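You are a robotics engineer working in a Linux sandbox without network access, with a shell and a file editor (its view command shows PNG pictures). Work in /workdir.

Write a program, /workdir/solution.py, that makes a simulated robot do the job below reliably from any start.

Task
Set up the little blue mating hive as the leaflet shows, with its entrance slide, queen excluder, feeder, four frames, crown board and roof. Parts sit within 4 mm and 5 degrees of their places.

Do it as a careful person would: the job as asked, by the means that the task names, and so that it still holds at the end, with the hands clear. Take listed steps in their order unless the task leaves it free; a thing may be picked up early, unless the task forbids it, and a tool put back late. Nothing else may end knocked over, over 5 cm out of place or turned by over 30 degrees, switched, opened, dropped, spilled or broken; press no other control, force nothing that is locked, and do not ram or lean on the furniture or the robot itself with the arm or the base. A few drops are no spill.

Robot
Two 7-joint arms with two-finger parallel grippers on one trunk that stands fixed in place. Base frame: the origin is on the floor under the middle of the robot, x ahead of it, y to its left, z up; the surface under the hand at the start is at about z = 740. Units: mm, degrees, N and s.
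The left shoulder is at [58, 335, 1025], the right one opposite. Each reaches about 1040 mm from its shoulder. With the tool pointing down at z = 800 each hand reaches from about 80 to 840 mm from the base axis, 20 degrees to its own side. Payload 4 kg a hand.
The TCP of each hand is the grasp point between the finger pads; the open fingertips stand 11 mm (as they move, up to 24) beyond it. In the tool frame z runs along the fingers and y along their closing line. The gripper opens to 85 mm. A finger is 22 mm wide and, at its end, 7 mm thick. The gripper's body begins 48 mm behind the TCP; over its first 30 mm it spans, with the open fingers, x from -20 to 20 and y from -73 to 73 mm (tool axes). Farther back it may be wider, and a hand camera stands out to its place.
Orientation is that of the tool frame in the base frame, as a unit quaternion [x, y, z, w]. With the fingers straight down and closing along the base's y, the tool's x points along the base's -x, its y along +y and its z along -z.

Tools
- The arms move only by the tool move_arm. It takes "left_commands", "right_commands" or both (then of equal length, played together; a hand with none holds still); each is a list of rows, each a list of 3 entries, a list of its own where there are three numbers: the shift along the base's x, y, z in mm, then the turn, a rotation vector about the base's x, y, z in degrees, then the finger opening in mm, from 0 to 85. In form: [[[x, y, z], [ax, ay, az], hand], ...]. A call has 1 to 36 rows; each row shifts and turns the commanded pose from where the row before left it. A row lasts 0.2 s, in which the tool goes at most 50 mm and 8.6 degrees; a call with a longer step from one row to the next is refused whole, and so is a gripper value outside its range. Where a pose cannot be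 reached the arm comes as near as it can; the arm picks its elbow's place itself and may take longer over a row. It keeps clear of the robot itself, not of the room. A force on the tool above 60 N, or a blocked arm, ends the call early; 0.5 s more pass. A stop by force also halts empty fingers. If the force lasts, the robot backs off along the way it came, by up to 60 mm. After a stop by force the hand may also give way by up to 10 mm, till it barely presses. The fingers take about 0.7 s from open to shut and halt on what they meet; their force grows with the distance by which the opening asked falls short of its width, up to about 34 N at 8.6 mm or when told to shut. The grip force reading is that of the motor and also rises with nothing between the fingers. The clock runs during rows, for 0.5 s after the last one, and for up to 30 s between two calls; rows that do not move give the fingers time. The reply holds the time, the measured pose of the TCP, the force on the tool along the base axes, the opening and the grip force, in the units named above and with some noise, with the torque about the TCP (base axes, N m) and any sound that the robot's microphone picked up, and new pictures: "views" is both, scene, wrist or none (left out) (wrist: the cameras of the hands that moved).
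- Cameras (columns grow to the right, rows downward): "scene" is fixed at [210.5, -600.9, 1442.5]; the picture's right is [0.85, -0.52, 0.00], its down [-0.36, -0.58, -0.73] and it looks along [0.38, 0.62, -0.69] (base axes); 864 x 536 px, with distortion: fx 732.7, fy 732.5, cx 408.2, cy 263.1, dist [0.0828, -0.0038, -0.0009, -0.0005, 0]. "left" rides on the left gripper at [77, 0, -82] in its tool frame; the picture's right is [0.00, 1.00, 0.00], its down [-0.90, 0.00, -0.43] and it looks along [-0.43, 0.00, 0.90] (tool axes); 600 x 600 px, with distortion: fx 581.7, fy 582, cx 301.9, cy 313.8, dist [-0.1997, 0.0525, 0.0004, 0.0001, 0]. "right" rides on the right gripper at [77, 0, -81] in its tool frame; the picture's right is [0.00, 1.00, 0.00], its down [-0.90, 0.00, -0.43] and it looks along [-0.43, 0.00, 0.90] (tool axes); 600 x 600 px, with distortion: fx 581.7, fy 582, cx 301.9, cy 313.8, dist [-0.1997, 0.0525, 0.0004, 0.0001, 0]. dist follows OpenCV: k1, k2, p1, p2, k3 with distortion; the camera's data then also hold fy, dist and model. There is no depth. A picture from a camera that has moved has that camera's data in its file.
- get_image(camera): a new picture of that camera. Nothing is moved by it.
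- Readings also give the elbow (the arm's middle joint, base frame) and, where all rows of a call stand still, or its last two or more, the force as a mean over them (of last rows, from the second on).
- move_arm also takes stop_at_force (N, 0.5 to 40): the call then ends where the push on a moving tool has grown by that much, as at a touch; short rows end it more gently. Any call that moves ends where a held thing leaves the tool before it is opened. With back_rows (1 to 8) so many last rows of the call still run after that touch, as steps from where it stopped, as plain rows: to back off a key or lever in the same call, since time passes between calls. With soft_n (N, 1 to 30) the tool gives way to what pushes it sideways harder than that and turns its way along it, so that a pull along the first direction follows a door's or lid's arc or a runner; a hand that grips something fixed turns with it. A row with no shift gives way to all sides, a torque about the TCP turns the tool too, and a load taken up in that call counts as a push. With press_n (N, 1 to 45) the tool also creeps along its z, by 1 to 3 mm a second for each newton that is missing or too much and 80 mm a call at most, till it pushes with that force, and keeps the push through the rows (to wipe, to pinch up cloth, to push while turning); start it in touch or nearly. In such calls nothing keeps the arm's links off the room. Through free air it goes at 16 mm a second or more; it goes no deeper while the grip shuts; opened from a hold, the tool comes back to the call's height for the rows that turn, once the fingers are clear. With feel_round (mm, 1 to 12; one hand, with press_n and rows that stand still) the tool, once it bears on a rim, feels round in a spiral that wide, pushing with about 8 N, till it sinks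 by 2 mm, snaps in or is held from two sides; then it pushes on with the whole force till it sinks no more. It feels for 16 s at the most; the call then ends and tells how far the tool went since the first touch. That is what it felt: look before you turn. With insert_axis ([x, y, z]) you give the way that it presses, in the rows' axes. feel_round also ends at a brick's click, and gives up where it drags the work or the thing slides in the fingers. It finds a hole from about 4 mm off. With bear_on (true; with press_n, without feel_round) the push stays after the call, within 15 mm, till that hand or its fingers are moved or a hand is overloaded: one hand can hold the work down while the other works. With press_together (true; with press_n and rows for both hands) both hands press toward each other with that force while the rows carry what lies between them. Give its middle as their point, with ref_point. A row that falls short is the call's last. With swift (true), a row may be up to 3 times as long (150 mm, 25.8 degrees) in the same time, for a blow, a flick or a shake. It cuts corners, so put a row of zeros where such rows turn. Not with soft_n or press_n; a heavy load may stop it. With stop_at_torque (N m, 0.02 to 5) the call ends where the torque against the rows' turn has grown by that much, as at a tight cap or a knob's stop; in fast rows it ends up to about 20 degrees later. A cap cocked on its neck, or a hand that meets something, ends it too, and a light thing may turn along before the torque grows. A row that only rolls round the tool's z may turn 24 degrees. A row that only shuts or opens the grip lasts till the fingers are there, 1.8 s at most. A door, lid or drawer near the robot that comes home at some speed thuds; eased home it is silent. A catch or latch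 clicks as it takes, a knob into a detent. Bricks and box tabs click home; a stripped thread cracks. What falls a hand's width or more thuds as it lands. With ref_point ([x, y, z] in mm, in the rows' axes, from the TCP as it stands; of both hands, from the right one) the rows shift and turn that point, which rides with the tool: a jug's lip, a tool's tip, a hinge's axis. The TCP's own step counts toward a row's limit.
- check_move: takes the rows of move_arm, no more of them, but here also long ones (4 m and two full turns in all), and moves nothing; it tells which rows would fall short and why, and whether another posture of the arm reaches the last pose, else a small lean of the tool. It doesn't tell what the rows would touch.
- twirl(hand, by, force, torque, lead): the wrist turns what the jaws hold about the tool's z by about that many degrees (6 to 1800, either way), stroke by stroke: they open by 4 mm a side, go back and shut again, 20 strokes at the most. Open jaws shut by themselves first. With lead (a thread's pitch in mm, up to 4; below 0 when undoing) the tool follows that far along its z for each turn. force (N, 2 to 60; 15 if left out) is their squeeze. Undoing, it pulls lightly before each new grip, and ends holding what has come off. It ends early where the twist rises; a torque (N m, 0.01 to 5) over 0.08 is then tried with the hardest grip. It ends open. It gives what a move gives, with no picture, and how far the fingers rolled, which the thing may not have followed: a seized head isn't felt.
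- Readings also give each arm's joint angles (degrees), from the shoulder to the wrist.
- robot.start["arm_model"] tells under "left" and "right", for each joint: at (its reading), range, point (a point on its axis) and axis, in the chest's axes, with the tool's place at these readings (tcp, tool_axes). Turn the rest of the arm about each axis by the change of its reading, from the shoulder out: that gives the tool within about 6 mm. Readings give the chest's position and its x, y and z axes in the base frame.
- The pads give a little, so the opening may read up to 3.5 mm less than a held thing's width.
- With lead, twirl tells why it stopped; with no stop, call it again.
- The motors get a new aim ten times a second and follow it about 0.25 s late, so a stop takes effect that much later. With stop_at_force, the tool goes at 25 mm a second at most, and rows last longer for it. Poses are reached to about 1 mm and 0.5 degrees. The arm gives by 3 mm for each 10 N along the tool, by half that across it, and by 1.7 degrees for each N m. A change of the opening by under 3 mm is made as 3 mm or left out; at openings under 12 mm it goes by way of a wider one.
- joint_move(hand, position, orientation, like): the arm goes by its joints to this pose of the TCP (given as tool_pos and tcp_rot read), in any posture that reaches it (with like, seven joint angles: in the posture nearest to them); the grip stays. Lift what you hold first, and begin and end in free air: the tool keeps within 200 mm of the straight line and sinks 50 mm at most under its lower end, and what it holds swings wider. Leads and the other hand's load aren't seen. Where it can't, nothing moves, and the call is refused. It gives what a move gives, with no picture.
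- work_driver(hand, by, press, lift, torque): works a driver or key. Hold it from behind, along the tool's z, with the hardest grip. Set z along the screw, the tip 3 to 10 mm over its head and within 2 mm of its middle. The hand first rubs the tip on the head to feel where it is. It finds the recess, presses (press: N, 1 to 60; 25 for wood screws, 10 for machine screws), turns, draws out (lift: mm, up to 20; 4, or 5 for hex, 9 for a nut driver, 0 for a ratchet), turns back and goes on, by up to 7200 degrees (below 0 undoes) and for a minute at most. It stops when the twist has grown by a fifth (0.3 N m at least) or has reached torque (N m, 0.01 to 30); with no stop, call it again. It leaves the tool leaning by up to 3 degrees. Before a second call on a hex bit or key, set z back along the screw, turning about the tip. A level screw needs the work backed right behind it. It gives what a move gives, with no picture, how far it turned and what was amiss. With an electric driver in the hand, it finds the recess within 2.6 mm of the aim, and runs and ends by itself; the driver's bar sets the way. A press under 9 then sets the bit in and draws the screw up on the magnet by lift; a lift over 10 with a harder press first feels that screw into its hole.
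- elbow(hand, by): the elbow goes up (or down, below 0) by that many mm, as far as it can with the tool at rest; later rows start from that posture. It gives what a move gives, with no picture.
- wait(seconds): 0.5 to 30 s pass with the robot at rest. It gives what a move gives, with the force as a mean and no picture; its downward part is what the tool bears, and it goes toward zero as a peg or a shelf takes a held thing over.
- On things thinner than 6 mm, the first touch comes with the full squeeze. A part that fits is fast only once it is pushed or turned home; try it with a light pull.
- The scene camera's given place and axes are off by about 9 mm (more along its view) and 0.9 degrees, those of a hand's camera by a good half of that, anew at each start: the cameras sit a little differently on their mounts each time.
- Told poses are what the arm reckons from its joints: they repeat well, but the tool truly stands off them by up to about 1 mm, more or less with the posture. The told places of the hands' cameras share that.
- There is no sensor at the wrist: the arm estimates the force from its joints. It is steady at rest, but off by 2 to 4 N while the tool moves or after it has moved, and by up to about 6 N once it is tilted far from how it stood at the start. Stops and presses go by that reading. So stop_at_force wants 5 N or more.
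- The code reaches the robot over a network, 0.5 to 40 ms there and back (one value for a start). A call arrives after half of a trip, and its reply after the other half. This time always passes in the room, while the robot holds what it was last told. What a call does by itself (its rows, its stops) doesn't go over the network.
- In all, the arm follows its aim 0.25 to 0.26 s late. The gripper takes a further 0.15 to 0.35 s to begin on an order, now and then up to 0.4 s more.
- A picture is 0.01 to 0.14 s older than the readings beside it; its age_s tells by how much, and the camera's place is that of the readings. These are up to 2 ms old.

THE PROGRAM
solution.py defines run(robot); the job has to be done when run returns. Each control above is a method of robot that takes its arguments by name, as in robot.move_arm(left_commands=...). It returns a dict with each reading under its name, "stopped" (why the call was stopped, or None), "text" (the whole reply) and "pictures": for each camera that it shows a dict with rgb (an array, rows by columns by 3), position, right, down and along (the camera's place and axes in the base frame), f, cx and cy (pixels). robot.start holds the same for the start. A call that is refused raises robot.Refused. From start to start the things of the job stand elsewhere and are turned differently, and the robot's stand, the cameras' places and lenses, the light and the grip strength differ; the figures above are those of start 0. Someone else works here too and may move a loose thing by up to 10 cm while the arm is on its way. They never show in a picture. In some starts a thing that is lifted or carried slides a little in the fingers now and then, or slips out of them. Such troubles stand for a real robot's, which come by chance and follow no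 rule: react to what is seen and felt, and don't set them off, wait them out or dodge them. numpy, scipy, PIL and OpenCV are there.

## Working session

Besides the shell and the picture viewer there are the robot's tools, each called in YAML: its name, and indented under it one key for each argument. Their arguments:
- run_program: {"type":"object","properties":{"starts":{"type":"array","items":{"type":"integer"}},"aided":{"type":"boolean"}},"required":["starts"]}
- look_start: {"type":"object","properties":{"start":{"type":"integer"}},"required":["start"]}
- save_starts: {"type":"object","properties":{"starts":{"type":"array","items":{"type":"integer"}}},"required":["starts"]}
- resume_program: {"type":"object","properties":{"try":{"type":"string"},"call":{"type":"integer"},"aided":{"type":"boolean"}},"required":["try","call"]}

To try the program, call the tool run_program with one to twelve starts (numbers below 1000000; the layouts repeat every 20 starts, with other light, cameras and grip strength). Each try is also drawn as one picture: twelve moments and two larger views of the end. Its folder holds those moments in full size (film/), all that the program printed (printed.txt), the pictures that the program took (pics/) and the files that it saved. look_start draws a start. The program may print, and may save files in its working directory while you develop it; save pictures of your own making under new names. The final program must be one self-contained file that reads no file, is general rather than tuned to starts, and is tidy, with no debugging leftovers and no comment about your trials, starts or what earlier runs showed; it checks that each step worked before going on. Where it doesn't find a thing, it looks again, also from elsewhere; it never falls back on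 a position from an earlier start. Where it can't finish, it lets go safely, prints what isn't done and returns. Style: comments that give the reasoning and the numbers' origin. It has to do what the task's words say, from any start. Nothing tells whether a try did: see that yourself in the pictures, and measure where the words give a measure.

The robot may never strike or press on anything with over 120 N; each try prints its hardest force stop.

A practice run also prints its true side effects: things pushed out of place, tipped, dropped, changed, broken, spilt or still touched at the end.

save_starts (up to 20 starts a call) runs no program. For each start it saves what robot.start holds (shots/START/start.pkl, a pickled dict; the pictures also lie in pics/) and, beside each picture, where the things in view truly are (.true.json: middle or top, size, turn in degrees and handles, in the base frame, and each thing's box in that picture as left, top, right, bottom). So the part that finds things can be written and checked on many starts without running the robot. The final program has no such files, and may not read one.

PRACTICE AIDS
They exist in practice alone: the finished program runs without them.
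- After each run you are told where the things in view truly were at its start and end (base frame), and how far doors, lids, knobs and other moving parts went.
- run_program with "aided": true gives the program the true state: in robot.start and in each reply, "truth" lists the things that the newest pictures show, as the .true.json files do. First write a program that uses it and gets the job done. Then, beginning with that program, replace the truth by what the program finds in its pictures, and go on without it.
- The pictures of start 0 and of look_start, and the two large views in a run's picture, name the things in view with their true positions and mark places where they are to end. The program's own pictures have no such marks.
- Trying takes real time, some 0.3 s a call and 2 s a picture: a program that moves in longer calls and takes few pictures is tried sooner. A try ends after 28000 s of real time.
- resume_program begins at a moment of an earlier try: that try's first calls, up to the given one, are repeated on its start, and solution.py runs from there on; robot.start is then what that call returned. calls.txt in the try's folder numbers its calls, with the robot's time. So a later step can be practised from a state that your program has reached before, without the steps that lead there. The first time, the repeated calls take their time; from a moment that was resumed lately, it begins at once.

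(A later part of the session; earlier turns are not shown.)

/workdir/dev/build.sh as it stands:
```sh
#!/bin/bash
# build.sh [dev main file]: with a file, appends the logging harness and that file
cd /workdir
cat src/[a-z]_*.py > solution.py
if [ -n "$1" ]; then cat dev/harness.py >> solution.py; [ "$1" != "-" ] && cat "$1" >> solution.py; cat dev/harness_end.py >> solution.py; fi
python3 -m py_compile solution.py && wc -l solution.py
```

```bash
cd /workdir && cp tmp/src_037/* src/ && diff -r src tmp/src_037 && dev/build.sh && awk 'length>120' solution.py | wc -l && cat src/c_view.py
```

```text
2101 solution.py
0


# ---------------------------------------------------------------- pictures

# Hue ranges (degrees) and least saturation of the paints, after white balance.
PAINTS = {'red': (-20, 10, 0.45), 'wood': (10, 58, 0.17), 'yellow': (38, 66, 0.42),
          'green': (85, 165, 0.2), 'blue': (192, 240, 0.42)}
WAYS = 8    # edge directions are told apart in this many steps


def sample(image, pixels):
    grid = pixels.astype(np.float32)
    return cv2.remap(image, grid[..., 0], grid[..., 1], cv2.INTER_LINEAR)


class View:
    """A picture from a hand's camera, with the poses of both hands at that moment."""

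    def __init__(self, picture, arm):
        self.arm = arm
        self.hands = [(arm.shape.fingers, arm.pose), (arm.other.shape.boxes, arm.other.pose)]
        axes = np.column_stack([picture['right'], picture['down'], picture['along']])
        self.told = make_pose(Rotation.from_matrix(axes).as_matrix(), picture['position'])
        self.correction = np.eye(4)     # set where the view is tied to the hive
        self.focal = np.array([picture['f'], picture.get('fy', picture['f'])])
        self.centre = np.array([picture['cx'], picture['cy']])
        self.dist = np.array(picture.get('dist', np.zeros(5)), float)
        self.size = np.array(picture['rgb'].shape[1::-1])
        self.rgb = cv2.GaussianBlur(picture['rgb'].astype(np.float32) / 255, (0, 0), 0.8)
        lab = cv2.cvtColor(self.rgb, cv2.COLOR_RGB2Lab)
        self.gx, self.gy = cv2.Sobel(lab, -1, 1, 0) / 8, cv2.Sobel(lab, -1, 0, 1) / 8
        self.paints, self.saturation = self.find_paints()
        self.maps = {}

    @property
    def camera(self):
        return self.correction @ self.told @ self.arm.mount_error

    def find_paints(self):
        """A mask for each paint, and the saturation. The grey table gives the white balance."""
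        small, white = self.rgb[::4, ::4], np.ones(3, np.float32)
        for limit in (0.4, 0.2, 0.12):
            hsv = cv2.cvtColor(small * (white.mean() / white), cv2.COLOR_RGB2HSV)
            grey = (hsv[..., 1] < limit) & (hsv[..., 2] > 0.2) & (small.max(-1) < 0.95)
            white = np.median(small[grey], axis=0) if grey.any() else white
        if grey.mean() > 0.25 or not self.arm.whites:
            self.arm.whites.append(white / white.mean())
        white = np.median(self.arm.whites, axis=0)
        hue, saturation, value = cv2.split(
            cv2.cvtColor(self.rgb / white, cv2.COLOR_RGB2HSV))
        masks = {name: ((hue - low) % 360 <= high - low) & (saturation > least) & (value > 0.1)
                 for name, (low, high, least) in PAINTS.items()}
        masks['grey'] = (saturation < 0.4) & (value > 0.1)
        masks['any'] = value >= 0
        return masks, saturation

    def pixels(self, points):
        """Where points given in the camera's frame appear."""
        k1, k2, p1, p2, k3 = self.dist.tolist()
        depth = np.maximum(points[..., 2], 1)
        x, y = points[..., 0] / depth, points[..., 1] / depth
        r = np.minimum(x * x + y * y, 1.0)
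        radial = 1 + r * (k1 + r * (k2 + r * k3))
        return np.stack([x * radial + 2 * p1 * x * y + p2 * (r + 2 * x * x),
                         y * radial + 2 * p2 * x * y + p1 * (r + 2 * y * y)],
                        -1) * self.focal + self.centre

    def project(self, points):
        return self.pixels(apply(inv(self.camera), points))

    def on_level(self, pixels, height):
        """The points at this height that the pixels show."""
        plain = (np.asarray(pixels, float).reshape(-1, 1, 2) - self.centre) / self.focal
        flat_ = cv2.undistortPoints(plain, np.eye(3), self.dist)[:, 0]
        camera = self.camera
        rays = np.c_[flat_, np.ones(len(flat_))] @ camera[:3, :3].T
        return camera[:3, 3] + rays * ((height - camera[2, 3]) / np.minimum(rays[:, 2:], -1e-3))

    def shows(self, pixels, border=6):
        return ((pixels > border) & (pixels < self.size - border)).all(-1)

    def blocked(self, points, blockers):
        """Which points are hidden by the hands or by the (shape, pose) blockers."""
        out = np.zeros(points.shape[:-1], bool)
        eye = self.camera[:3, 3]
        for boxes, pose in self.hands + [(shape.boxes, pose) for shape, pose in blockers]:
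            back = inv(pose)
            start, ends = apply(back, eye), apply(back, points)
            bounds = np.c_[boxes[:, :, 0].min(0), boxes[:, :, 1].max(0)]
            behind = hidden(start, ends, [bounds], skin=-0.7) & ~out
            if behind.any():
                out[behind] = hidden(start, ends[behind], boxes, skin=-0.7)
        return out

    def covered(self, things, paint):
        """A mask of where the (shape, pose) things have this paint."""
        mask = np.zeros(self.size[::-1], np.uint8)
        for shape, pose in things:
            for box in shape.boxes[shape.box_colours == paint]:
                corners = self.project(apply(pose, wire([box], np.inf))).astype(np.int32)
                cv2.fillConvexPoly(mask, cv2.convexHull(corners), 1)
        return cv2.dilate(mask, np.ones((7, 7))) > 0

    def evidence(self, blur):
        """Maps from -1 to 1: nearness of an edge for each direction, then each paint."""
        if blur not in self.maps:
            xx, yy, xy = (cv2.GaussianBlur((a * b).sum(-1), (0, 0), 1.0) for a, b in
                          ((self.gx, self.gx), (self.gy, self.gy), (self.gx, self.gy)))
            angle = 0.5 * np.arctan2(2 * xy, xx - yy)
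            strength = 100 * np.sqrt(np.hypot(xx - yy, 2 * xy))
            lines = cv2.Canny((strength * np.cos(angle)).astype(np.int16),
                              (strength * np.sin(angle)).astype(np.int16), 70, 150, L2gradient=True)
            maps = []
            for way in range(WAYS):
                alike = (lines > 0) & (np.abs(np.sin(angle - way * np.pi / WAYS)) < 0.33)
                distance = cv2.distanceTransform((~alike).astype(np.uint8), cv2.DIST_L2, 3)
                maps.append(np.exp(-0.5 * np.minimum(distance / blur, 6) ** 2))
            maps += [cv2.GaussianBlur(mask.astype(np.float32), (0, 0), blur / 2)
                     for mask in self.paints.values()]
            maps = 2 * np.array(maps + [maps[0] * 0 + 0.5], np.float16) - 1
            maps[:, [0, -1], :] = maps[:, :, [0, -1]] = 0   # outside the picture nothing is known
            self.maps[blur] = maps
        return self.maps[blur]

    def find_edges(self, pixels, normals, reach):
        """Offset along each normal to the likeliest colour edge, and that edge's strength."""
        steps = np.arange(-reach - 1, reach + 1.1, 0.5)
        line = pixels[:, None] + steps[:, None] * normals[:, None]
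        across = (normals[:, ::-1] * (1, -1))[:, None]
        slope = sum(sample(self.gx, line + k * across) * normals[:, 0, None, None]
                    + sample(self.gy, line + k * across) * normals[:, 1, None, None]
                    for k in (-2, 0, 2)) / 3
        slope = cv2.GaussianBlur(norm(slope, axis=2), (5, 1), 1.0)
        left, mid, right = slope[:, :-2], slope[:, 1:-1], slope[:, 2:]
        worth = (((mid >= left) & (mid > right)) * np.sqrt(np.minimum(mid, 8))
                 * np.exp(-1.5 * (steps[1:-1] / reach) ** 2))
        best = np.arange(len(pixels)), worth.argmax(1)
        left, mid, right = left[best], mid[best], right[best]
        offset = steps[1:-1][best[1]] + 0.25 * (left - right) / np.minimum(left - 2 * mid + right, -1e-6)
        return offset, mid * (worth[best] > 0)


# ---------------------------------------------------------------- fitting a shape to pictures

# How far (mm, degrees) a pose may stray from its first guess, along and about its own axes.
STANDING = (20, 20, 1.0, 0.3, 0.3, 10)
FREE = (10, 10, 10, 10, 10, 10)
ARM_ERROR = 0.8     # the data sheet says that a tool stands up to about 1 mm off its told place


def match_edges(view, shape, pose, blockers, reach):
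    """The shape's visible edge points, each with the nearest edge in the picture."""
    points = apply(pose, shape.edge_points)
    pixels = view.project(points)
    ways = view.project(points + shape.edge_ways @ pose[:3, :3].T) - pixels
    length = norm(ways, axis=1)
    seen = (view.shows(pixels) & (length > 0.25) & ~view.blocked(points, blockers)
            & shape.showing(apply(inv(pose), view.camera[:3, 3])))
    if not seen.any():
        return np.zeros((0, 3)), np.zeros((0, 2)), np.zeros((0, 2)), np.zeros(0), np.zeros(0)
    normals = (ways[seen] / length[seen, None])[:, ::-1] * (1, -1)
    # Pixels count as if seen from 250 mm: close by, an error of 1 mm would put an edge out of reach.
    zoom = np.clip(250 / np.median(norm(points[seen] - view.camera[:3, 3], axis=1)), 1, 2.5)
    offset, strength = view.find_edges(pixels[seen], normals, round(reach * zoom))
    weight = np.minimum(strength / 3, 1) * (strength > 0.6)
    return (shape.edge_points[seen], pixels[seen] + offset[:, None] * normals, normals,
            weight / zoom, offset / zoom)


def solve(misfit, x, stray, scale):
    """One robust Gauss-Newton step that also keeps x within about stray of zero."""
    now = misfit(x)
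    slope = np.column_stack([(misfit(x + 0.01 * e) - now) / 0.01 for e in np.eye(len(x))])
    # Neighbouring edge points share their errors, so about ten count as one.
    prior = 3.0 / np.square(stray)
    step = np.zeros(len(x))
    for _ in range(5):
        weighted = slope.T / (1 + ((now + slope @ step) / scale) ** 2)
        step = -np.linalg.solve(weighted @ slope + np.diag(prior), weighted @ now + prior * x)
    return x + step


def edge_misfit(view, camera, pose, match):
    points, found, normals, weight, _ = match
    return weight * ((view.pixels(apply(inv(camera) @ pose, points)) - found) * normals).sum(1)


def refine(shape, views, pose, stray=STANDING, blockers=(), reaches=(6, 4, 3, 2)):
    """The pose near the given one at which the shape's edges fit the pictures best, and its support.

    Where there are several views, each may see the shape shifted by the arm's own error.
    """
    middle, x = shift(shape.middle), np.zeros(6 + 3 * len(views))
    stray = np.r_[stray, np.full(3 * len(views), ARM_ERROR if len(views) > 1 else 0.001)]

    def posed(p):
        mean = pose @ middle @ nudge(p[:6]) @ inv(middle)
        return [mean] + [shift(slip) @ mean for slip in p[6:].reshape(-1, 3)]

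    for reach in reaches:
        matches = [match_edges(view, shape, seen, blockers, reach) for view, seen in zip(views, posed(x)[1:])]
        x = solve(lambda p: np.concatenate([
            edge_misfit(view, view.camera, seen, match)
            for view, seen, match in zip(views, posed(p)[1:], matches)]), x, stray, reach / 4)
        x[6:] = np.clip(x[6:], -2.5 * ARM_ERROR, 2.5 * ARM_ERROR)
    return posed(x)[0], support(shape, views, posed(x)[1:], blockers)


def support(shape, views, poses, blockers=()):
    """How well each view bears its pose out: shares of edge points and of paint that agree."""
    edges, paint, painted = [], [], shape.skin[shape.colours == shape.paint]
    for view, pose in zip(views, poses):
        *_, weight, offset = match_edges(view, shape, pose, blockers, 4)
        edges += list((weight > 0) & (np.abs(offset) < 1.7))
        points = apply(pose, painted)
        pixels = view.project(points)
        seen = (view.shows(pixels) & ~view.blocked(points, blockers)
                & ~hidden(apply(inv(pose), view.camera[:3, 3]), painted, shape.boxes, 0.1))
        u, v = np.rint(pixels[seen]).astype(int).T
        paint += list(view.paints[shape.paint][v, u])
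    # With the added counts a shape nearly out of sight fails, and hidden paint counts neither way.
    return sum(edges) / (len(edges) + 8), (sum(paint) + 1) / (len(paint) + 2)


def merit(found):
    _, (edges, paint) = found
    return edges + 0.3 * paint


# ---------------------------------------------------------------- searching for a shape

def likeness(shape, views, rotations, places, blur, blockers=(), count=60):
    """Score each of n rotations at each of its k places (n, k, 3) by edges and paint."""
    pick = np.random.default_rng(0).permutation
    edge, skin = pick(len(shape.edge_points))[:2 * count], pick(len(shape.skin))[:2 * count]
    local = np.r_[shape.edge_points[edge], shape.skin[skin]]
    is_edge = np.arange(len(local)) < len(edge)
    turned = local @ rotations.transpose(0, 2, 1)
    ways = shape.edge_ways[edge] @ rotations.transpose(0, 2, 1)
    middle = places.mean(1)
    total = np.zeros(places.shape[:2])
    for view in views:
        maps, back = view.evidence(blur), inv(view.camera)
        names = list(view.paints) + ['']
        # What is hidden and how edges run hardly changes over the places of one rotation.
        eye = np.einsum('nij,ni->nj', rotations, view.camera[:3, 3] - middle)
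        points = turned + middle[:, None]
        seen = np.c_[shape.showing(eye[:, None], edge), ~hidden(eye[:, None], shape.skin[skin], shape.boxes, 0.1)]
        seen &= ~view.blocked(points, blockers)
        run = view.project(points[:, is_edge] + ways) - view.project(points[:, is_edge])
        channel = np.zeros(seen.shape, int)
        channel[:, is_edge] = np.rint(np.arctan2(run[..., 0], -run[..., 1]) * WAYS / np.pi) % WAYS
        channel[:, ~is_edge] = [WAYS + names.index(colour) for colour in shape.colours[skin]]
        weight = seen * np.where(is_edge, 1 / len(edge), 1 / len(skin))
        offsets = (turned @ back[:3, :3].T).astype(np.float32)
        origins = apply(back, places).astype(np.float32)
        batch = max(1, 200000 // (places.shape[1] * len(local)))
        for i in range(0, len(rotations), batch):
            part = slice(i, i + batch)
            pixels = view.pixels(origins[part, :, None] + offsets[part, None])
            u, v = np.moveaxis(np.clip(pixels + 0.5, 0, view.size - 1).astype(int), -1, 0)
            total[part] += (maps[channel[part, None], v, u] * weight[part, None]).sum(-1)
    return total / len(views)


def distinct(shape, poses, count):
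    """The first poses that differ from each other."""
    kept = []
    for pose in poses:
        if len(kept) < count and all(
                norm(apply(pose, shape.middle) - apply(other, shape.middle)) > 12
                or gap(pose, other)[1] > 20 for other in kept):
            kept.append(pose)
    return kept


def climb(shape, views, poses, spread, blockers=()):
    """Improve rough poses by random steps that shrink, along and about their own axes."""
    random = np.random.default_rng(0)
    poses, tries = np.array(poses), 40
    for size, blur in ((1, 6), (1, 6), (0.7, 6), (0.6, 3), (0.4, 3), (0.3, 3), (0.2, 3)):
        steps = random.normal(size=(len(poses), tries, 6)) * spread * size
        steps[:, 0] = 0
        middles = ((shape.middle + steps[..., :3]) @ poses[:, :3, :3].transpose(0, 2, 1)
                   + poses[:, None, :3, 3])
        rotations = Rotation.from_rotvec(steps[..., 3:].reshape(-1, 3), degrees=True).as_matrix()
        rotations = np.repeat(poses[:, :3, :3], tries, axis=0) @ rotations
        places = middles.reshape(-1, 3) - rotations @ shape.middle
        score = likeness(shape, views, rotations, places[:, None], blur, blockers).reshape(-1, tries)
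        best = np.arange(len(poses)) * tries + score.argmax(1)
        poses[:, :3, :3], poses[:, :3, 3] = rotations[best], places[best]
    return list(poses[np.argsort(-score.max(1))])


def trials_on_level(shape, views, rests, yaws, centre, radius, paint):
    """Trials for a shape that lies in one of the rests: its mark near all pixels of a paint.

    A trial is a set of rotations, a point of the shape, and the spots at which to try that point.
    """
    for rest in rests:
        height = apply(rest, shape.mark)[2]
        cells = [np.zeros((0, 2))]
        for view in views:
            mask = cv2.dilate(view.paints[paint].astype(np.uint8), np.ones((shape.halo,) * 2))
            pixels = np.argwhere(mask[::3, ::3])[:, ::-1] * 3
            if len(pixels):
                cells.append(np.rint(view.on_level(pixels, height)[:, :2] / 5) * 5)
        cells = np.unique(np.concatenate(cells), axis=0)
        cells = cells[norm(cells - centre[:2], axis=1) < radius + norm(shape.mark - shape.middle)]
        turns = np.array([(turn(Z, yaw) @ rest)[:3, :3] for yaw in yaws])
        yield turns, shape.mark, np.c_[cells, np.full(len(cells), height)]


def trials_in_space(shape, views, centre, radius, blockers, table_edge):
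    """Trials for a shape that lies in any way and at any height.

    The middle of its paint is tried where the lines of sight to that paint meet. Spots come first
    that are near the centre, and whose paint is not that of a known thing or of the floor.
    """
    span, heights = np.arange(-radius, radius, 10), np.arange(TABLE + 2, TABLE + 190, 10)
    spots = np.stack(np.meshgrid(centre[0] + span, centre[1] + span, heights), -1).reshape(-1, 3)
    spots = np.r_[spots, spots + 5]     # this lattice leaves the smallest gaps
    seen_by, worth = np.zeros(len(spots)), -norm((spots - centre)[:, :2], axis=1) / 400
    for view in views:
        paint = view.paints[shape.paint].astype(np.float32)
        # Shade on the table can pass for pale wood, so strong colour counts for more.
        telling = paint * np.minimum(view.saturation / 0.6, 1) ** 2
        telling[view.covered(blockers, shape.paint)] *= 0.35
        pixels = view.project(spots)
        u, v = np.clip(pixels, 0, view.size - 1).astype(int).T
        seen = view.shows(pixels) & ~view.blocked(spots, blockers)
        keep = ~seen | (cv2.dilate(paint, np.ones((9, 9)))[v, u] > 0)
        on_table = view.on_level(np.c_[u, v], TABLE)[:, 0] > table_edge
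        worth += seen * np.where(on_table, 1, 0.3) * cv2.blur(telling, (35, 35))[v, u]
        spots, seen_by, worth = spots[keep], (seen_by + seen)[keep], worth[keep]
    best = np.argsort(-worth)
    # All parts but the slide look the same when turned half round.
    turns = np.array([(turn(Z, yaw) @ shape.resting(down, 0))[:3, :3] for down in all_round(80)
                      if down[0] > -0.1 or shape is SLIDE for yaw in range(0, 360, 18)])
    yield turns, shape.skin[shape.colours == shape.paint].mean(0), spots[best[seen_by[best] > 1][:1200]]


def search(shape, views, trials, stray, blockers=(), possible=lambda pose: True):
    """The possible poses that the best of the trials lead to, each with its support."""
    rough = []
    for turns, point, spots in trials:
        tiles = np.floor((spots - spots.min(0, initial=1e9)) / 60)
        for tile in np.unique(tiles, axis=0):
            places = spots[(tiles == tile).all(1)] - (turns @ point)[:, None]
            score = likeness(shape, views, turns, places, 6, blockers, count=30)
            for i in np.argsort(-score.max(1))[:6 + len(turns) // 100]:
                rough.append((score[i].max(), make_pose(turns[i], places[i, score[i].argmax()])))
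    rough = distinct(shape, filter(possible, (pose for _, pose in sorted(rough, key=lambda r: -r[0]))), 24)
    if rough:
        spread = (3, 3, 0, 0, 0, 3) if stray is STANDING else (3, 3, 3, 6, 6, 6)
        rough = filter(possible, climb(shape, views, rough, spread, blockers))
    return [refine(shape, views, pose, stray, blockers) for pose in distinct(shape, rough, 8)]


def track(shape, views, pose, spread, blockers=()):
    """Find a shape again that is within spread (along and about its own axes) of a pose.

    Returns the pose and its support. Parallel edges are easily mixed up, so the search is
    repeated unless nearly all edges agree.
    """
    random, spread = np.random.default_rng(0), np.array(spread, float)
    found = [refine(shape, views, pose, spread, blockers)]
    for blur, enough in ((6, 0.91), (12, 0.85), (6, 0.8)):
        if max(found, key=merit)[1][0] > enough:
            break
        turns = np.array([(pose @ nudge(np.r_[0, 0, 0, spread[3:] * random.uniform(-1, 1, 3)]))[:3, :3]
                          for _ in range(24)])
        middles = apply(pose, shape.middle + spread[:3] * random.uniform(-1, 1, (24, 150, 3)))
        places = middles - (turns @ shape.middle)[:, None]
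        score = likeness(shape, views, turns, places, blur, blockers)
        rough = [make_pose(turns[i], places[i, score[i].argmax()]) for i in np.argsort(-score.max(1))[:6]]
        found += [refine(shape, views, guess, spread, blockers)
                  for guess in climb(shape, views, rough, np.minimum(spread / 3, 3), blockers)[:3]]
    return max(found, key=merit)


def right_way_up(views, pose):
    """The excluder's pose or its flip. Its outline is the same either way up, but 11 mm from its
    foot there are slots, and 11 mm from its top there are none. If neither shows, it is upright."""
    rows = [[(0, y, z) for y in range(-34, 35)] for z in (11, 86)]
    upright = 6 * pose[2, 2]
    for view in views:
        if abs(unit(apply(inv(pose), view.camera[:3, 3]) - EXCLUDER.middle)[0]) > 0.5:
            yellow = sample(view.paints['yellow'].astype(np.float32), view.project(apply(pose, rows))) > 0.5
            upright += np.diff(yellow).sum(1) @ (1, -1)
    return pose if upright >= 0 else EXCLUDER.rolled(pose, 180)


def calibrate(arm, views, hive):
    """Fit the camera's true place on the hand together with the hive's pose.

    The views are rolled against each other, so the two cannot be traded for one another.
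    """
    alone = [track(HIVE, [view], hive, (18, 18, 10, 1, 1, 3))[0] for view in views]
    matches = [match_edges(view, HIVE, pose, (), 2) for view, pose in zip(views, alone)]
    hive = flat(*hive[:2, 3], TABLE, yaw_of(hive))
    # Unknown are the camera's error (sized as in the data sheet), the hive's, and the arm's per view.
    stray = np.r_[4, 4, 6, 0.4, 0.4, 0.4, 20, 20, 0.3, 0.03, 0.03, 10, ([ARM_ERROR] * 3 + [0.1] * 3) * len(views)]
    x = np.zeros(len(stray))
    for scale in (8, 2, 1, 0.5):
        x = solve(lambda p: np.concatenate([
            edge_misfit(view, view.told @ nudge(p[:6]), hive @ nudge(p[6:12]) @ nudge(slip), match)
            for view, match, slip in zip(views, matches, p[12:].reshape(-1, 6))]), x, stray, scale)
    arm.mount_error = nudge(x[:6])
    return hive @ nudge(x[6:12])
```

run_program:
  starts: [126,127,128,129,130,131,132,133,134,135,136,137]

```text
start 126: the program ran to its end; ended at 787 s after 468 calls; force stops 0; side effects: none; picture: runs/038_start126/film.png
truly, at the start (base frame, mm): mating hive middle [567.0, -38.0, 801.0], turned -90.0 degrees; entrance slide middle [467.0, -341.0, 752.0], turned -70.0 degrees; queen excluder middle [560.0, -421.0, 796.0], turned -90.0 degrees; fondant feeder middle [454.0, -209.0, 796.0], turned -90.0 degrees; foundation frame middle [560.0, -210.0, 792.0], turned -90.0 degrees; foundation frame middle [560.0, -260.0, 792.0], turned -90.0 degrees; foundation frame middle [560.0, -310.0, 792.0], turned -90.0 degrees; foundation frame middle [560.0, -360.0, 792.0], turned -90.0 degrees; crown board middle [398.0, 254.0, 759.0], turned -84.0 degrees; hive roof middle [555.0, 269.0, 781.0], turned -84.0 degrees; mating hive fittings board middle [495.0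, -315.0, 758.0], turned -90.0 degrees; mating hive parts board middle [483.0, 262.0, 744.0], turned -84.0 degrees; mating hive leaflet middle [808.0, -8.0, 873.0], turned -76.0 degrees
truly, at the end (base frame, mm): mating hive middle [524.0, -16.0, 801.0], turned -90.0 degrees; entrance slide middle [466.0, 29.0, 787.0], turned -90.0 degrees; hive roof middle [534.0, -17.0, 871.0], turned -90.0 degrees; mating hive fittings board middle [495.0, -315.0, 758.0], turned -90.0 degrees; mating hive parts board middle [483.0, 262.0, 744.0], turned -84.0 degrees
Trying again: lifting the entrance slide failed: stopped in row 4 (right hand): the held thing left the tool; the commanded pose is now the measured one
The frame stopped 4 mm short; lining it up again.
Trying again: the grip on the crown board failed: stopped in row 3 (left hand): the force on the tool changed by as much as was asked; the commanded pose now lies on the row's line, as far along as the tool got
The hive is set up.

start 127: the program ran to its end; ended at 762 s after 425 calls; force stops 0; side effects: none; picture: runs/038_start127/film.png
truly, at the start (base frame, mm): mating hive middle [513.0, 27.0, 801.0], turned -133.0 degrees; entrance slide middle [440.0, -313.0, 761.0], turned -26.0 degrees; queen excluder middle [609.0, -364.0, 796.0], turned -87.0 degrees; fondant feeder middle [497.0, -219.0, 796.0], turned 13.0 degrees; foundation frame middle [597.0, -155.0, 792.0], turned -87.0 degrees; foundation frame middle [600.0, -205.0, 792.0], turned -87.0 degrees; foundation frame middle [603.0, -255.0, 792.0], turned -87.0 degrees; foundation frame middle [606.0, -305.0, 792.0], turned -87.0 degrees; crown board middle [465.0, 346.0, 759.0], turned -100.0 degrees; hive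 roof middle [619.0, 318.0, 781.0], turned -100.0 degrees; mating hive fittings board middle [538.0, -264.0, 758.0], turned -87.0 degrees; mating hive parts board middle [548.0, 331.0, 744.0], turned -100.0 degrees
truly, at the end (base frame, mm): mating hive middle [566.0, 12.0, 801.0], turned -90.0 degrees; entrance slide middle [509.0, 58.0, 787.0], turned -90.0 degrees; hive roof middle [577.0, 11.0, 871.0], turned -91.0 degrees; mating hive parts board middle [548.0, 331.0, 744.0], turned -100.0 degrees; mating hive fittings board middle [538.0, -264.0, 758.0], turned -87.0 degrees
Trying again: the crown board has slipped out
The hive is set up.

start 128: the program ran to its end; ended at 644 s after 378 calls; force stops 0; side effects: none; picture: runs/038_start128/film.png
truly, at the start (base frame, mm): mating hive middle [666.0, 86.0, 801.0], turned -17.0 degrees; entrance slide middle [487.0, -305.0, 752.0], turned 94.0 degrees; queen excluder middle [637.0, -303.0, 796.0], turned -95.0 degrees; fondant feeder middle [537.0, -133.0, 796.0], turned 53.0 degrees; foundation frame middle [654.0, -93.0, 792.0], turned -95.0 degrees; foundation frame middle [650.0, -142.0, 792.0], turned -95.0 degrees; foundation frame middle [646.0, -192.0, 792.0], turned -95.0 degrees; foundation frame middle [642.0, -242.0, 792.0], turned -95.0 degrees; crown board middle [498.0, 373.0, 759.0], turned -87.0 degrees; hive roof middle [655.0, 381.0, 781.0], turned -87.0 degrees; mating hive fittings board middle [581.0, -192.0, 758.0], turned -95.0 degrees; mating hive parts board middle [583.0, 377.0, 744.0], turned -87.0 degrees
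truly, at the end (base frame, mm): mating hive middle [570.0, 82.0, 801.0], turned -89.0 degrees; entrance slide middle [512.0, 126.0, 787.0], turned -89.0 degrees; hive roof middle [582.0, 81.0, 871.0], turned -89.0 degrees; mating hive parts board middle [583.0, 377.0, 744.0], turned -87.0 degrees
The hive is set up.

start 129: the program ran to its end; ended at 909 s after 490 calls; force stops 0; side effects: none; picture: runs/038_start129/film.png
truly, at the start (base frame, mm): mating hive middle [552.0, -106.0, 801.0], turned -159.0 degrees; entrance slide middle [513.0, -395.0, 752.0], turned 67.0 degrees; queen excluder middle [614.0, -477.0, 796.0], turned -89.0 degrees; fondant feeder middle [498.0, -312.0, 796.0], turned 47.0 degrees; foundation frame middle [611.0, -266.0, 792.0], turned -89.0 degrees; foundation frame middle [611.0, -316.0, 792.0], turned -89.0 degrees; foundation frame middle [612.0, -366.0, 792.0], turned -89.0 degrees; foundation frame middle [613.0, -416.0, 792.0], turned -89.0 degrees; crown board middle [453.0, 241.0, 759.0], turned -96.0 degrees; hive roof middle [609.0, 226.0, 781.0], turned -96.0 degrees; mating hive fittings board middle [547.0, -372.0, 758.0], turned -89.0 degrees; mating hive parts board middle [537.0, 233.0, 744.0], turned -96.0 degrees
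truly, at the end (base frame, mm): mating hive middle [576.0, -48.0, 801.0], turned -90.0 degrees; entrance slide middle [518.0, -3.0, 787.0], turned -90.0 degrees; hive roof middle [588.0, -49.0, 871.0], turned -89.0 degrees; mating hive fittings board middle [547.0, -372.0, 758.0], turned -89.0 degrees; mating hive parts board middle [537.0, 233.0, 744.0], turned -96.0 degrees
Trying again: the entrance slide has slipped out
Trying again: the frame has slipped out
The hive is set up.

start 130: the program ran to its end; ended at 630 s after 382 calls; force stops 0; side effects: none; picture: runs/038_start130/film.png
truly, at the start (base frame, mm): mating hive middle [592.0, -39.0, 801.0], turned -96.0 degrees; entrance slide middle [624.0, -463.0, 749.0], turned -166.0 degrees; queen excluder middle [723.0, -421.0, 796.0], turned -88.0 degrees; fondant feeder middle [565.0, -256.0, 796.0], turned -51.0 degrees; foundation frame middle [715.0, -210.0, 792.0], turned -88.0 degrees; foundation frame middle [717.0, -260.0, 792.0], turned -88.0 degrees; foundation frame middle [719.0, -310.0, 792.0], turned -88.0 degrees; foundation frame middle [721.0, -360.0, 792.0], turned -88.0 degrees; crown board middle [562.0, 248.0, 759.0], turned -84.0 degrees; hive roof middle [718.0, 264.0, 781.0], turned -84.0 degrees; mating hive fittings board middle [654.0, -318.0, 758.0], turned -88.0 degrees; mating hive parts board middle [647.0, 257.0, 744.0], turned -84.0 degrees
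truly, at the end (base frame, mm): mating hive middle [663.0, -20.0, 801.0], turned -90.0 degrees; entrance slide middle [605.0, 25.0, 787.0], turned -90.0 degrees; hive roof middle [674.0, -21.0, 871.0], turned -91.0 degrees; mating hive fittings board middle [654.0, -318.0, 758.0], turned -88.0 degrees; mating hive parts board middle [647.0, 257.0, 744.0], turned -84.0 degrees
The hive is set up.

start 131: the program ran to its end; ended at 791 s after 459 calls; force stops 0; side effects: none; picture: runs/038_start131/film.png
truly, at the start (base frame, mm): mating hive middle [458.0, 22.0, 801.0], turned -136.0 degrees; entrance slide middle [482.0, -255.0, 752.0], turned -38.0 degrees; queen excluder middle [560.0, -371.0, 796.0], turned -90.0 degrees; fondant feeder middle [422.0, -191.0, 796.0], turned 93.0 degrees; foundation frame middle [560.0, -160.0, 792.0], turned -90.0 degrees; foundation frame middle [560.0, -210.0, 792.0], turned -90.0 degrees; foundation frame middle [560.0, -260.0, 792.0], turned -90.0 degrees; foundation frame middle [560.0, -310.0, 792.0], turned -90.0 degrees; crown board middle [404.0, 320.0, 759.0], turned -87.0 degrees; hive roof middle [560.0, 329.0, 781.0], turned -87.0 degrees; mating hive fittings board middle [495.0, -265.0, 758.0], turned -90.0 degrees; mating hive parts board middle [488.0, 325.0, 744.0], turned -87.0 degrees
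truly, at the end (base frame, mm): mating hive middle [524.0, 21.0, 801.0], turned -90.0 degrees; hive roof middle [535.0, 19.0, 871.0], turned -90.0 degrees; mating hive parts board middle [488.0, 325.0, 744.0], turned -87.0 degrees; mating hive fittings board middle [495.0, -265.0, 758.0], turned -90.0 degrees
Trying again: the hive is not where it was
Trying again: lifting the crown board failed: stopped in row 4 (left hand): the held thing left the tool; the commanded pose is now the measured one
The hive is set up.

start 132: the program ran to its end; ended at 654 s after 383 calls; force stops 0; side effects: none; picture: runs/038_start132/film.png
truly, at the start (base frame, mm): mating hive middle [654.0, 94.0, 801.0], turned 74.0 degrees; entrance slide middle [430.0, -302.0, 752.0], turned 47.0 degrees; queen excluder middle [595.0, -310.0, 796.0], turned -94.0 degrees; fondant feeder middle [484.0, -73.0, 796.0], turned 122.0 degrees; foundation frame middle [609.0, -99.0, 792.0], turned -94.0 degrees; foundation frame middle [605.0, -149.0, 792.0], turned -94.0 degrees; foundation frame middle [602.0, -199.0, 792.0], turned -94.0 degrees; foundation frame middle [599.0, -249.0, 792.0], turned -94.0 degrees; crown board middle [455.0, 380.0, 759.0], turned -91.0 degrees; hive roof middle [612.0, 376.0, 781.0], turned -91.0 degrees; mating hive fittings board middle [537.0, -200.0, 758.0], turned -94.0 degrees; mating hive parts board middle [540.0, 378.0, 744.0], turned -91.0 degrees
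truly, at the end (base frame, mm): mating hive middle [597.0, 99.0, 801.0], turned -90.0 degrees; hive roof middle [609.0, 97.0, 871.0], turned -89.0 degrees; mating hive fittings board middle [537.0, -200.0, 758.0], turned -94.0 degrees
The crown board stopped 9 mm short; lining it up again.
The hive is set up.

start 133: the program ran to its end; ended at 620 s after 370 calls; force stops 0; side effects: none; picture: runs/038_start133/film.png
truly, at the start (base frame, mm): mating hive middle [543.0, 48.0, 801.0], turned -171.0 degrees; entrance slide middle [496.0, -300.0, 752.0], turned -48.0 degrees; queen excluder middle [588.0, -329.0, 796.0], turned -94.0 degrees; fondant feeder middle [500.0, -126.0, 796.0], turned -165.0 degrees; foundation frame middle [603.0, -118.0, 792.0], turned -94.0 degrees; foundation frame middle [599.0, -168.0, 792.0], turned -94.0 degrees; foundation frame middle [596.0, -218.0, 792.0], turned -94.0 degrees; foundation frame middle [592.0, -268.0, 792.0], turned -94.0 degrees; crown board middle [463.0, 366.0, 759.0], turned -88.0 degrees; hive roof middle [682.0, 334.0, 779.0], turned -86.0 degrees; mating hive parts board middle [548.0, 370.0, 744.0], turned -88.0 degrees; mating hive fittings board middle [530.0, -218.0, 758.0], turned -94.0 degrees; mating hive leaflet middle [878.0, 93.0, 873.0], turned -92.0 degrees
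truly, at the end (base frame, mm): mating hive middle [558.0, 66.0, 801.0], turned -90.0 degrees; entrance slide middle [501.0, 112.0, 787.0], turned -90.0 degrees; hive roof middle [570.0, 64.0, 871.0], turned -90.0 degrees; mating hive parts board middle [548.0, 370.0, 744.0], turned -88.0 degrees; mating hive fittings board middle [530.0, -218.0, 758.0], turned -94.0 degrees
The hive is set up.

start 134: the program ran to its end; ended at 636 s after 374 calls; force stops 0; side effects: none; picture: runs/038_start134/film.png
truly, at the start (base frame, mm): mating hive middle [659.0, 20.0, 801.0], turned -3.0 degrees; entrance slide middle [547.0, -323.0, 752.0], turned 49.0 degrees; queen excluder middle [648.0, -420.0, 796.0], turned -92.0 degrees; fondant feeder middle [512.0, -198.0, 796.0], turned 24.0 degrees; foundation frame middle [655.0, -209.0, 792.0], turned -92.0 degrees; foundation frame middle [653.0, -259.0, 792.0], turned -92.0 degrees; foundation frame middle [652.0, -309.0, 792.0], turned -92.0 degrees; foundation frame middle [650.0, -359.0, 792.0], turned -92.0 degrees; crown board middle [511.0, 299.0, 759.0], turned -97.0 degrees; hive roof middle [667.0, 278.0, 781.0], turned -97.0 degrees; mating hive parts board middle [595.0, 288.0, 744.0], turned -97.0 degrees; mating hive fittings board middle [587.0, -312.0, 758.0], turned -92.0 degrees
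truly, at the end (base frame, mm): mating hive middle [614.0, -2.0, 801.0], turned -90.0 degrees; hive roof middle [625.0, -4.0, 871.0], turned -90.0 degrees; mating hive fittings board middle [587.0, -312.0, 758.0], turned -92.0 degrees; mating hive parts board middle [595.0, 288.0, 744.0], turned -97.0 degrees
The hive is set up.

start 135: the program ran to its end; ended at 710 s after 405 calls; force stops 0; side effects: none; picture: runs/038_start135/film.png
truly, at the start (base frame, mm): mating hive middle [531.0, 90.0, 801.0], turned -103.0 degrees; entrance slide middle [354.0, -214.0, 752.0], turned -123.0 degrees; queen excluder middle [515.0, -328.0, 796.0], turned -89.0 degrees; fondant feeder middle [349.0, -109.0, 796.0], turned -157.0 degrees; foundation frame middle [511.0, -117.0, 792.0], turned -89.0 degrees; foundation frame middle [512.0, -167.0, 792.0], turned -89.0 degrees; foundation frame middle [513.0, -217.0, 792.0], turned -89.0 degrees; foundation frame middle [514.0, -267.0, 792.0], turned -89.0 degrees; crown board middle [367.0, 392.0, 759.0], turned -90.0 degrees; hive roof middle [524.0, 391.0, 781.0], turned -90.0 degrees; mating hive fittings board middle [448.0, -223.0, 758.0], turned -89.0 degrees
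truly, at the end (base frame, mm): mating hive middle [476.0, 43.0, 801.0], turned -90.0 degrees; entrance slide middle [419.0, 89.0, 787.0], turned -90.0 degrees; hive roof middle [488.0, 41.0, 871.0], turned -90.0 degrees; mating hive parts board middle [452.0, 391.0, 744.0], turned -90.0 degrees; mating hive fittings board middle [448.0, -224.0, 758.0], turned -89.0 degrees
The feeder stopped 4 mm short; lining it up again.
Trying again: the right arm was stopped: stopped in row 1 (right hand): the held thing left the tool; the commanded pose is now the measured one
The hive is set up.

start 136: the program ran to its end; ended at 652 s after 400 calls; force stops 0; side effects: none; picture: runs/038_start136/film.png
truly, at the start (base frame, mm): mating hive middle [424.0, 38.0, 801.0], turned 53.0 degrees; entrance slide middle [415.0, -384.0, 750.0], turned 169.0 degrees; queen excluder middle [510.0, -371.0, 796.0], turned -90.0 degrees; fondant feeder middle [386.0, -211.0, 796.0], turned -19.0 degrees; foundation frame middle [510.0, -160.0, 792.0], turned -90.0 degrees; foundation frame middle [510.0, -210.0, 792.0], turned -90.0 degrees; foundation frame middle [510.0, -260.0, 792.0], turned -90.0 degrees; foundation frame middle [510.0, -310.0, 792.0], turned -90.0 degrees; crown board middle [346.0, 311.0, 759.0], turned 73.0 degrees; hive roof middle [517.0, 325.0, 781.0], turned -90.0 degrees; mating hive fittings board middle [445.0, -265.0, 758.0], turned -90.0 degrees; mating hive leaflet middle [761.0, 83.0, 873.0], turned -91.0 degrees; mating hive parts board middle [445.0, 325.0, 744.0], turned -90.0 degrees
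truly, at the end (base frame, mm): mating hive middle [474.0, 19.0, 801.0], turned -90.0 degrees; entrance slide middle [417.0, 64.0, 787.0], turned -90.0 degrees; hive roof middle [485.0, 18.0, 871.0], turned -89.0 degrees; mating hive parts board middle [445.0, 325.0, 744.0], turned -90.0 degrees; mating hive fittings board middle [445.0, -265.0, 758.0], turned -90.0 degrees
The hive is set up.

start 137: the program ran to its end; ended at 593 s after 363 calls; force stops 0; side effects: none; picture: runs/038_start137/film.png
truly, at the start (base frame, mm): mating hive middle [439.0, 86.0, 801.0], turned -95.0 degrees; entrance slide middle [350.0, -275.0, 769.0], turned -45.0 degrees; queen excluder middle [480.0, -324.0, 796.0], turned -89.0 degrees; fondant feeder middle [352.0, -101.0, 796.0], turned -63.0 degrees; foundation frame middle [477.0, -113.0, 792.0], turned -89.0 degrees; foundation frame middle [478.0, -163.0, 792.0], turned -89.0 degrees; foundation frame middle [478.0, -213.0, 792.0], turned -89.0 degrees; foundation frame middle [479.0, -263.0, 792.0], turned -89.0 degrees; crown board middle [364.0, 387.0, 759.0], turned -89.0 degrees; hive roof middle [521.0, 391.0, 781.0], turned -89.0 degrees; mating hive fittings board middle [413.0, -219.0, 758.0], turned -89.0 degrees; mating hive leaflet middle [783.0, -14.0, 873.0], turned -85.0 degrees; mating hive parts board middle [449.0, 389.0, 744.0], turned -89.0 degrees
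truly, at the end (base frame, mm): mating hive middle [439.0, 87.0, 801.0], turned -95.0 degrees; entrance slide middle [386.0, 138.0, 787.0], turned -95.0 degrees; hive roof middle [450.0, 84.0, 871.0], turned -95.0 degrees; mating hive parts board middle [449.0, 389.0, 744.0], turned -89.0 degrees; mating hive fittings board middle [413.0, -219.0, 758.0], turned -89.0 degrees
The hive is set up.
```

View /workdir/runs/038_start131/film.png

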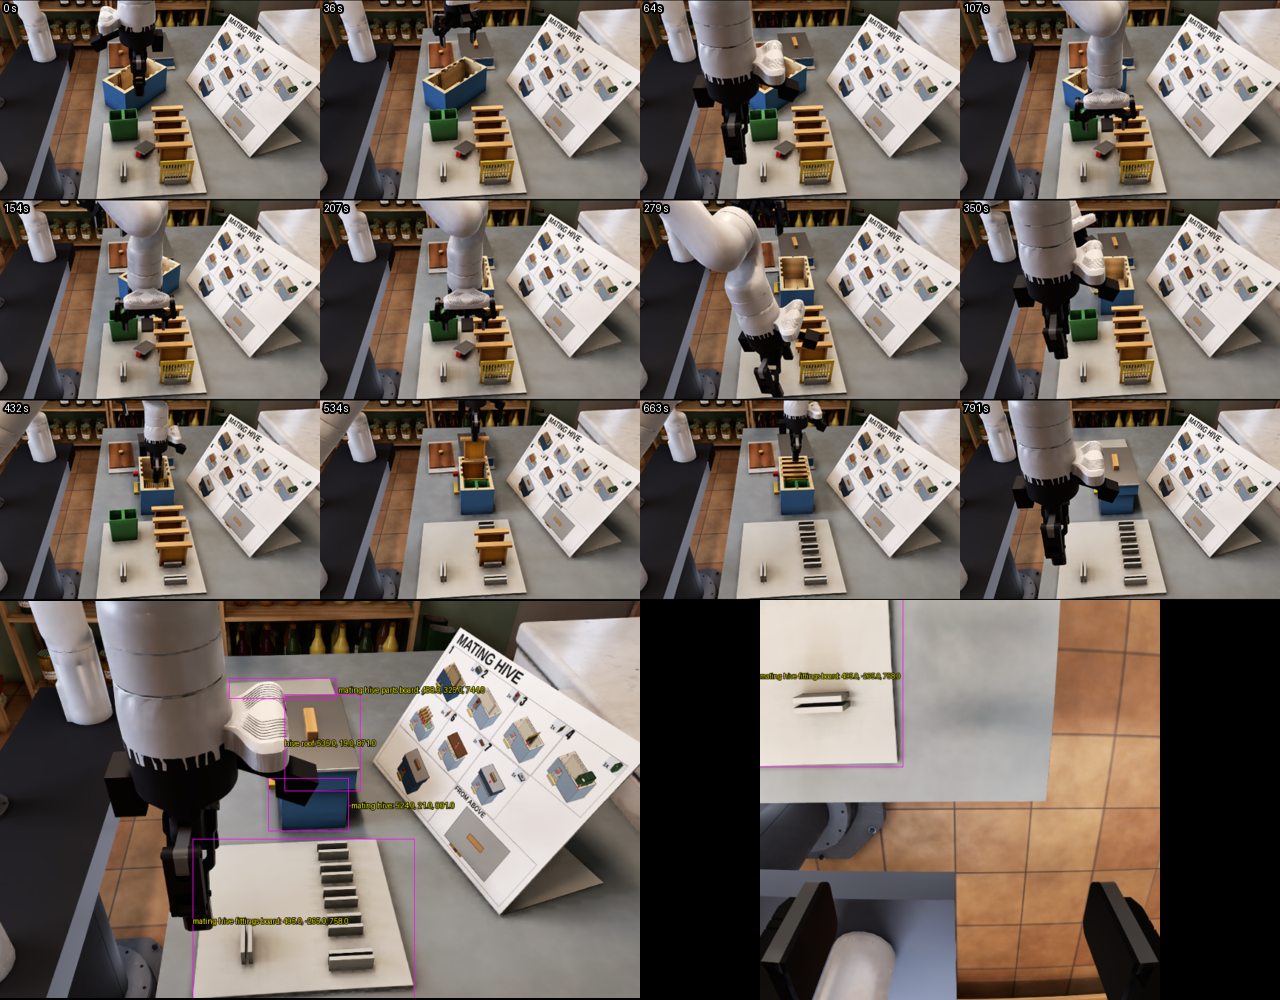

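```bash
cd /workdir && ls runs/038_start131 runs/038_start131/film; ls runs/038_start131/pics | wc -l; ls runs/038_start131/pics | tail -30; tail -5 runs/038_start131/calls.txt | cut -c1-200
```

```text
runs/038_start131:
calls.txt
film
film.png
pics
printed.txt
solution.py

runs/038_start131/film:
00_0s.png
01_36s.png
02_64s.png
03_107s.png
04_154s.png
05_207s.png
06_279s.png
07_350s.png
08_432s.png
09_534s.png
10_663s.png
11_791s.png
196
431_left.json
431_left.png
433_left.json
433_left.png
436_left.json
436_left.png
439_left.json
439_left.png
453_left.json
453_left.png
454_right.json
454_right.png
467_left.json
467_left.png
468_right.json
468_right.png
471_left.json
471_left.png
479_left.json
479_left.png
480_right.json
480_right.png
484_left.json
484_left.png
485_right.json
485_right.png
499_left.json
499_left.png
500_right.json
500_right.png
455 776.7 s move_arm
456 776.7 s get_image
457 776.7 s get_image
458 785.0 s move_arm
459 790.6 s move_arm
```

```bash
cd /workdir && cat > dev/cs.py <<'EOF'
"""contact sheets of a run: the last picture that shows the open hive's inside, and the last that shows the slide"""
import glob,sys,cv2,numpy as np
run=sys.argv[1]; A=[];B=[]
for d in sorted(glob.glob(f'/workdir/runs/{run}_start*')):
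    fs=sorted(glob.glob(d+'/pics/*t.png'),key=lambda f:int(f.split('/')[-1].split('_')[0]))
    def n(f,lo,hi,s):
        h=cv2.cvtColor(cv2.imread(f),cv2.COLOR_BGR2HSV); return ((((h[...,0].astype(int)*2-lo)%360)<=hi-lo)&(h[...,1]>s)&(h[...,2]>50)).sum()
    g=[f for f in fs[-40:] if n(f,90,160,70)>2500]
    pairs=[f for f in g if f.endswith('right.png')]
    a=pairs[-3] if len(pairs)>2 and len(sys.argv)>2 else g[-1]
    r=[f for f in fs[-40:] if n(f,-15,6,150)>150]
    for L,f in ((A,a),(B,r[-1] if r else fs[-1])):
        im=cv2.resize(cv2.imread(f),(480,480),interpolation=cv2.INTER_AREA); cv2.putText(im,d.split('_')[-1]+' '+f.split('/')[-1],(5,20),0,0.6,(255,0,255),2); L.append(im)
for name,L in (('a',A),('b',B)):
    while len(L)%4: L.append(L[0]*0)
    cv2.imwrite(f'/workdir/tmp/cs_{run}_{name}.png',np.vstack([np.hstack(L[i:i+4]) for i in range(0,len(L),4)]))
EOF
python3 dev/cs.py 038 && ls tmp/cs_038*
```

```text
tmp/cs_038_a.png
tmp/cs_038_b.png
```

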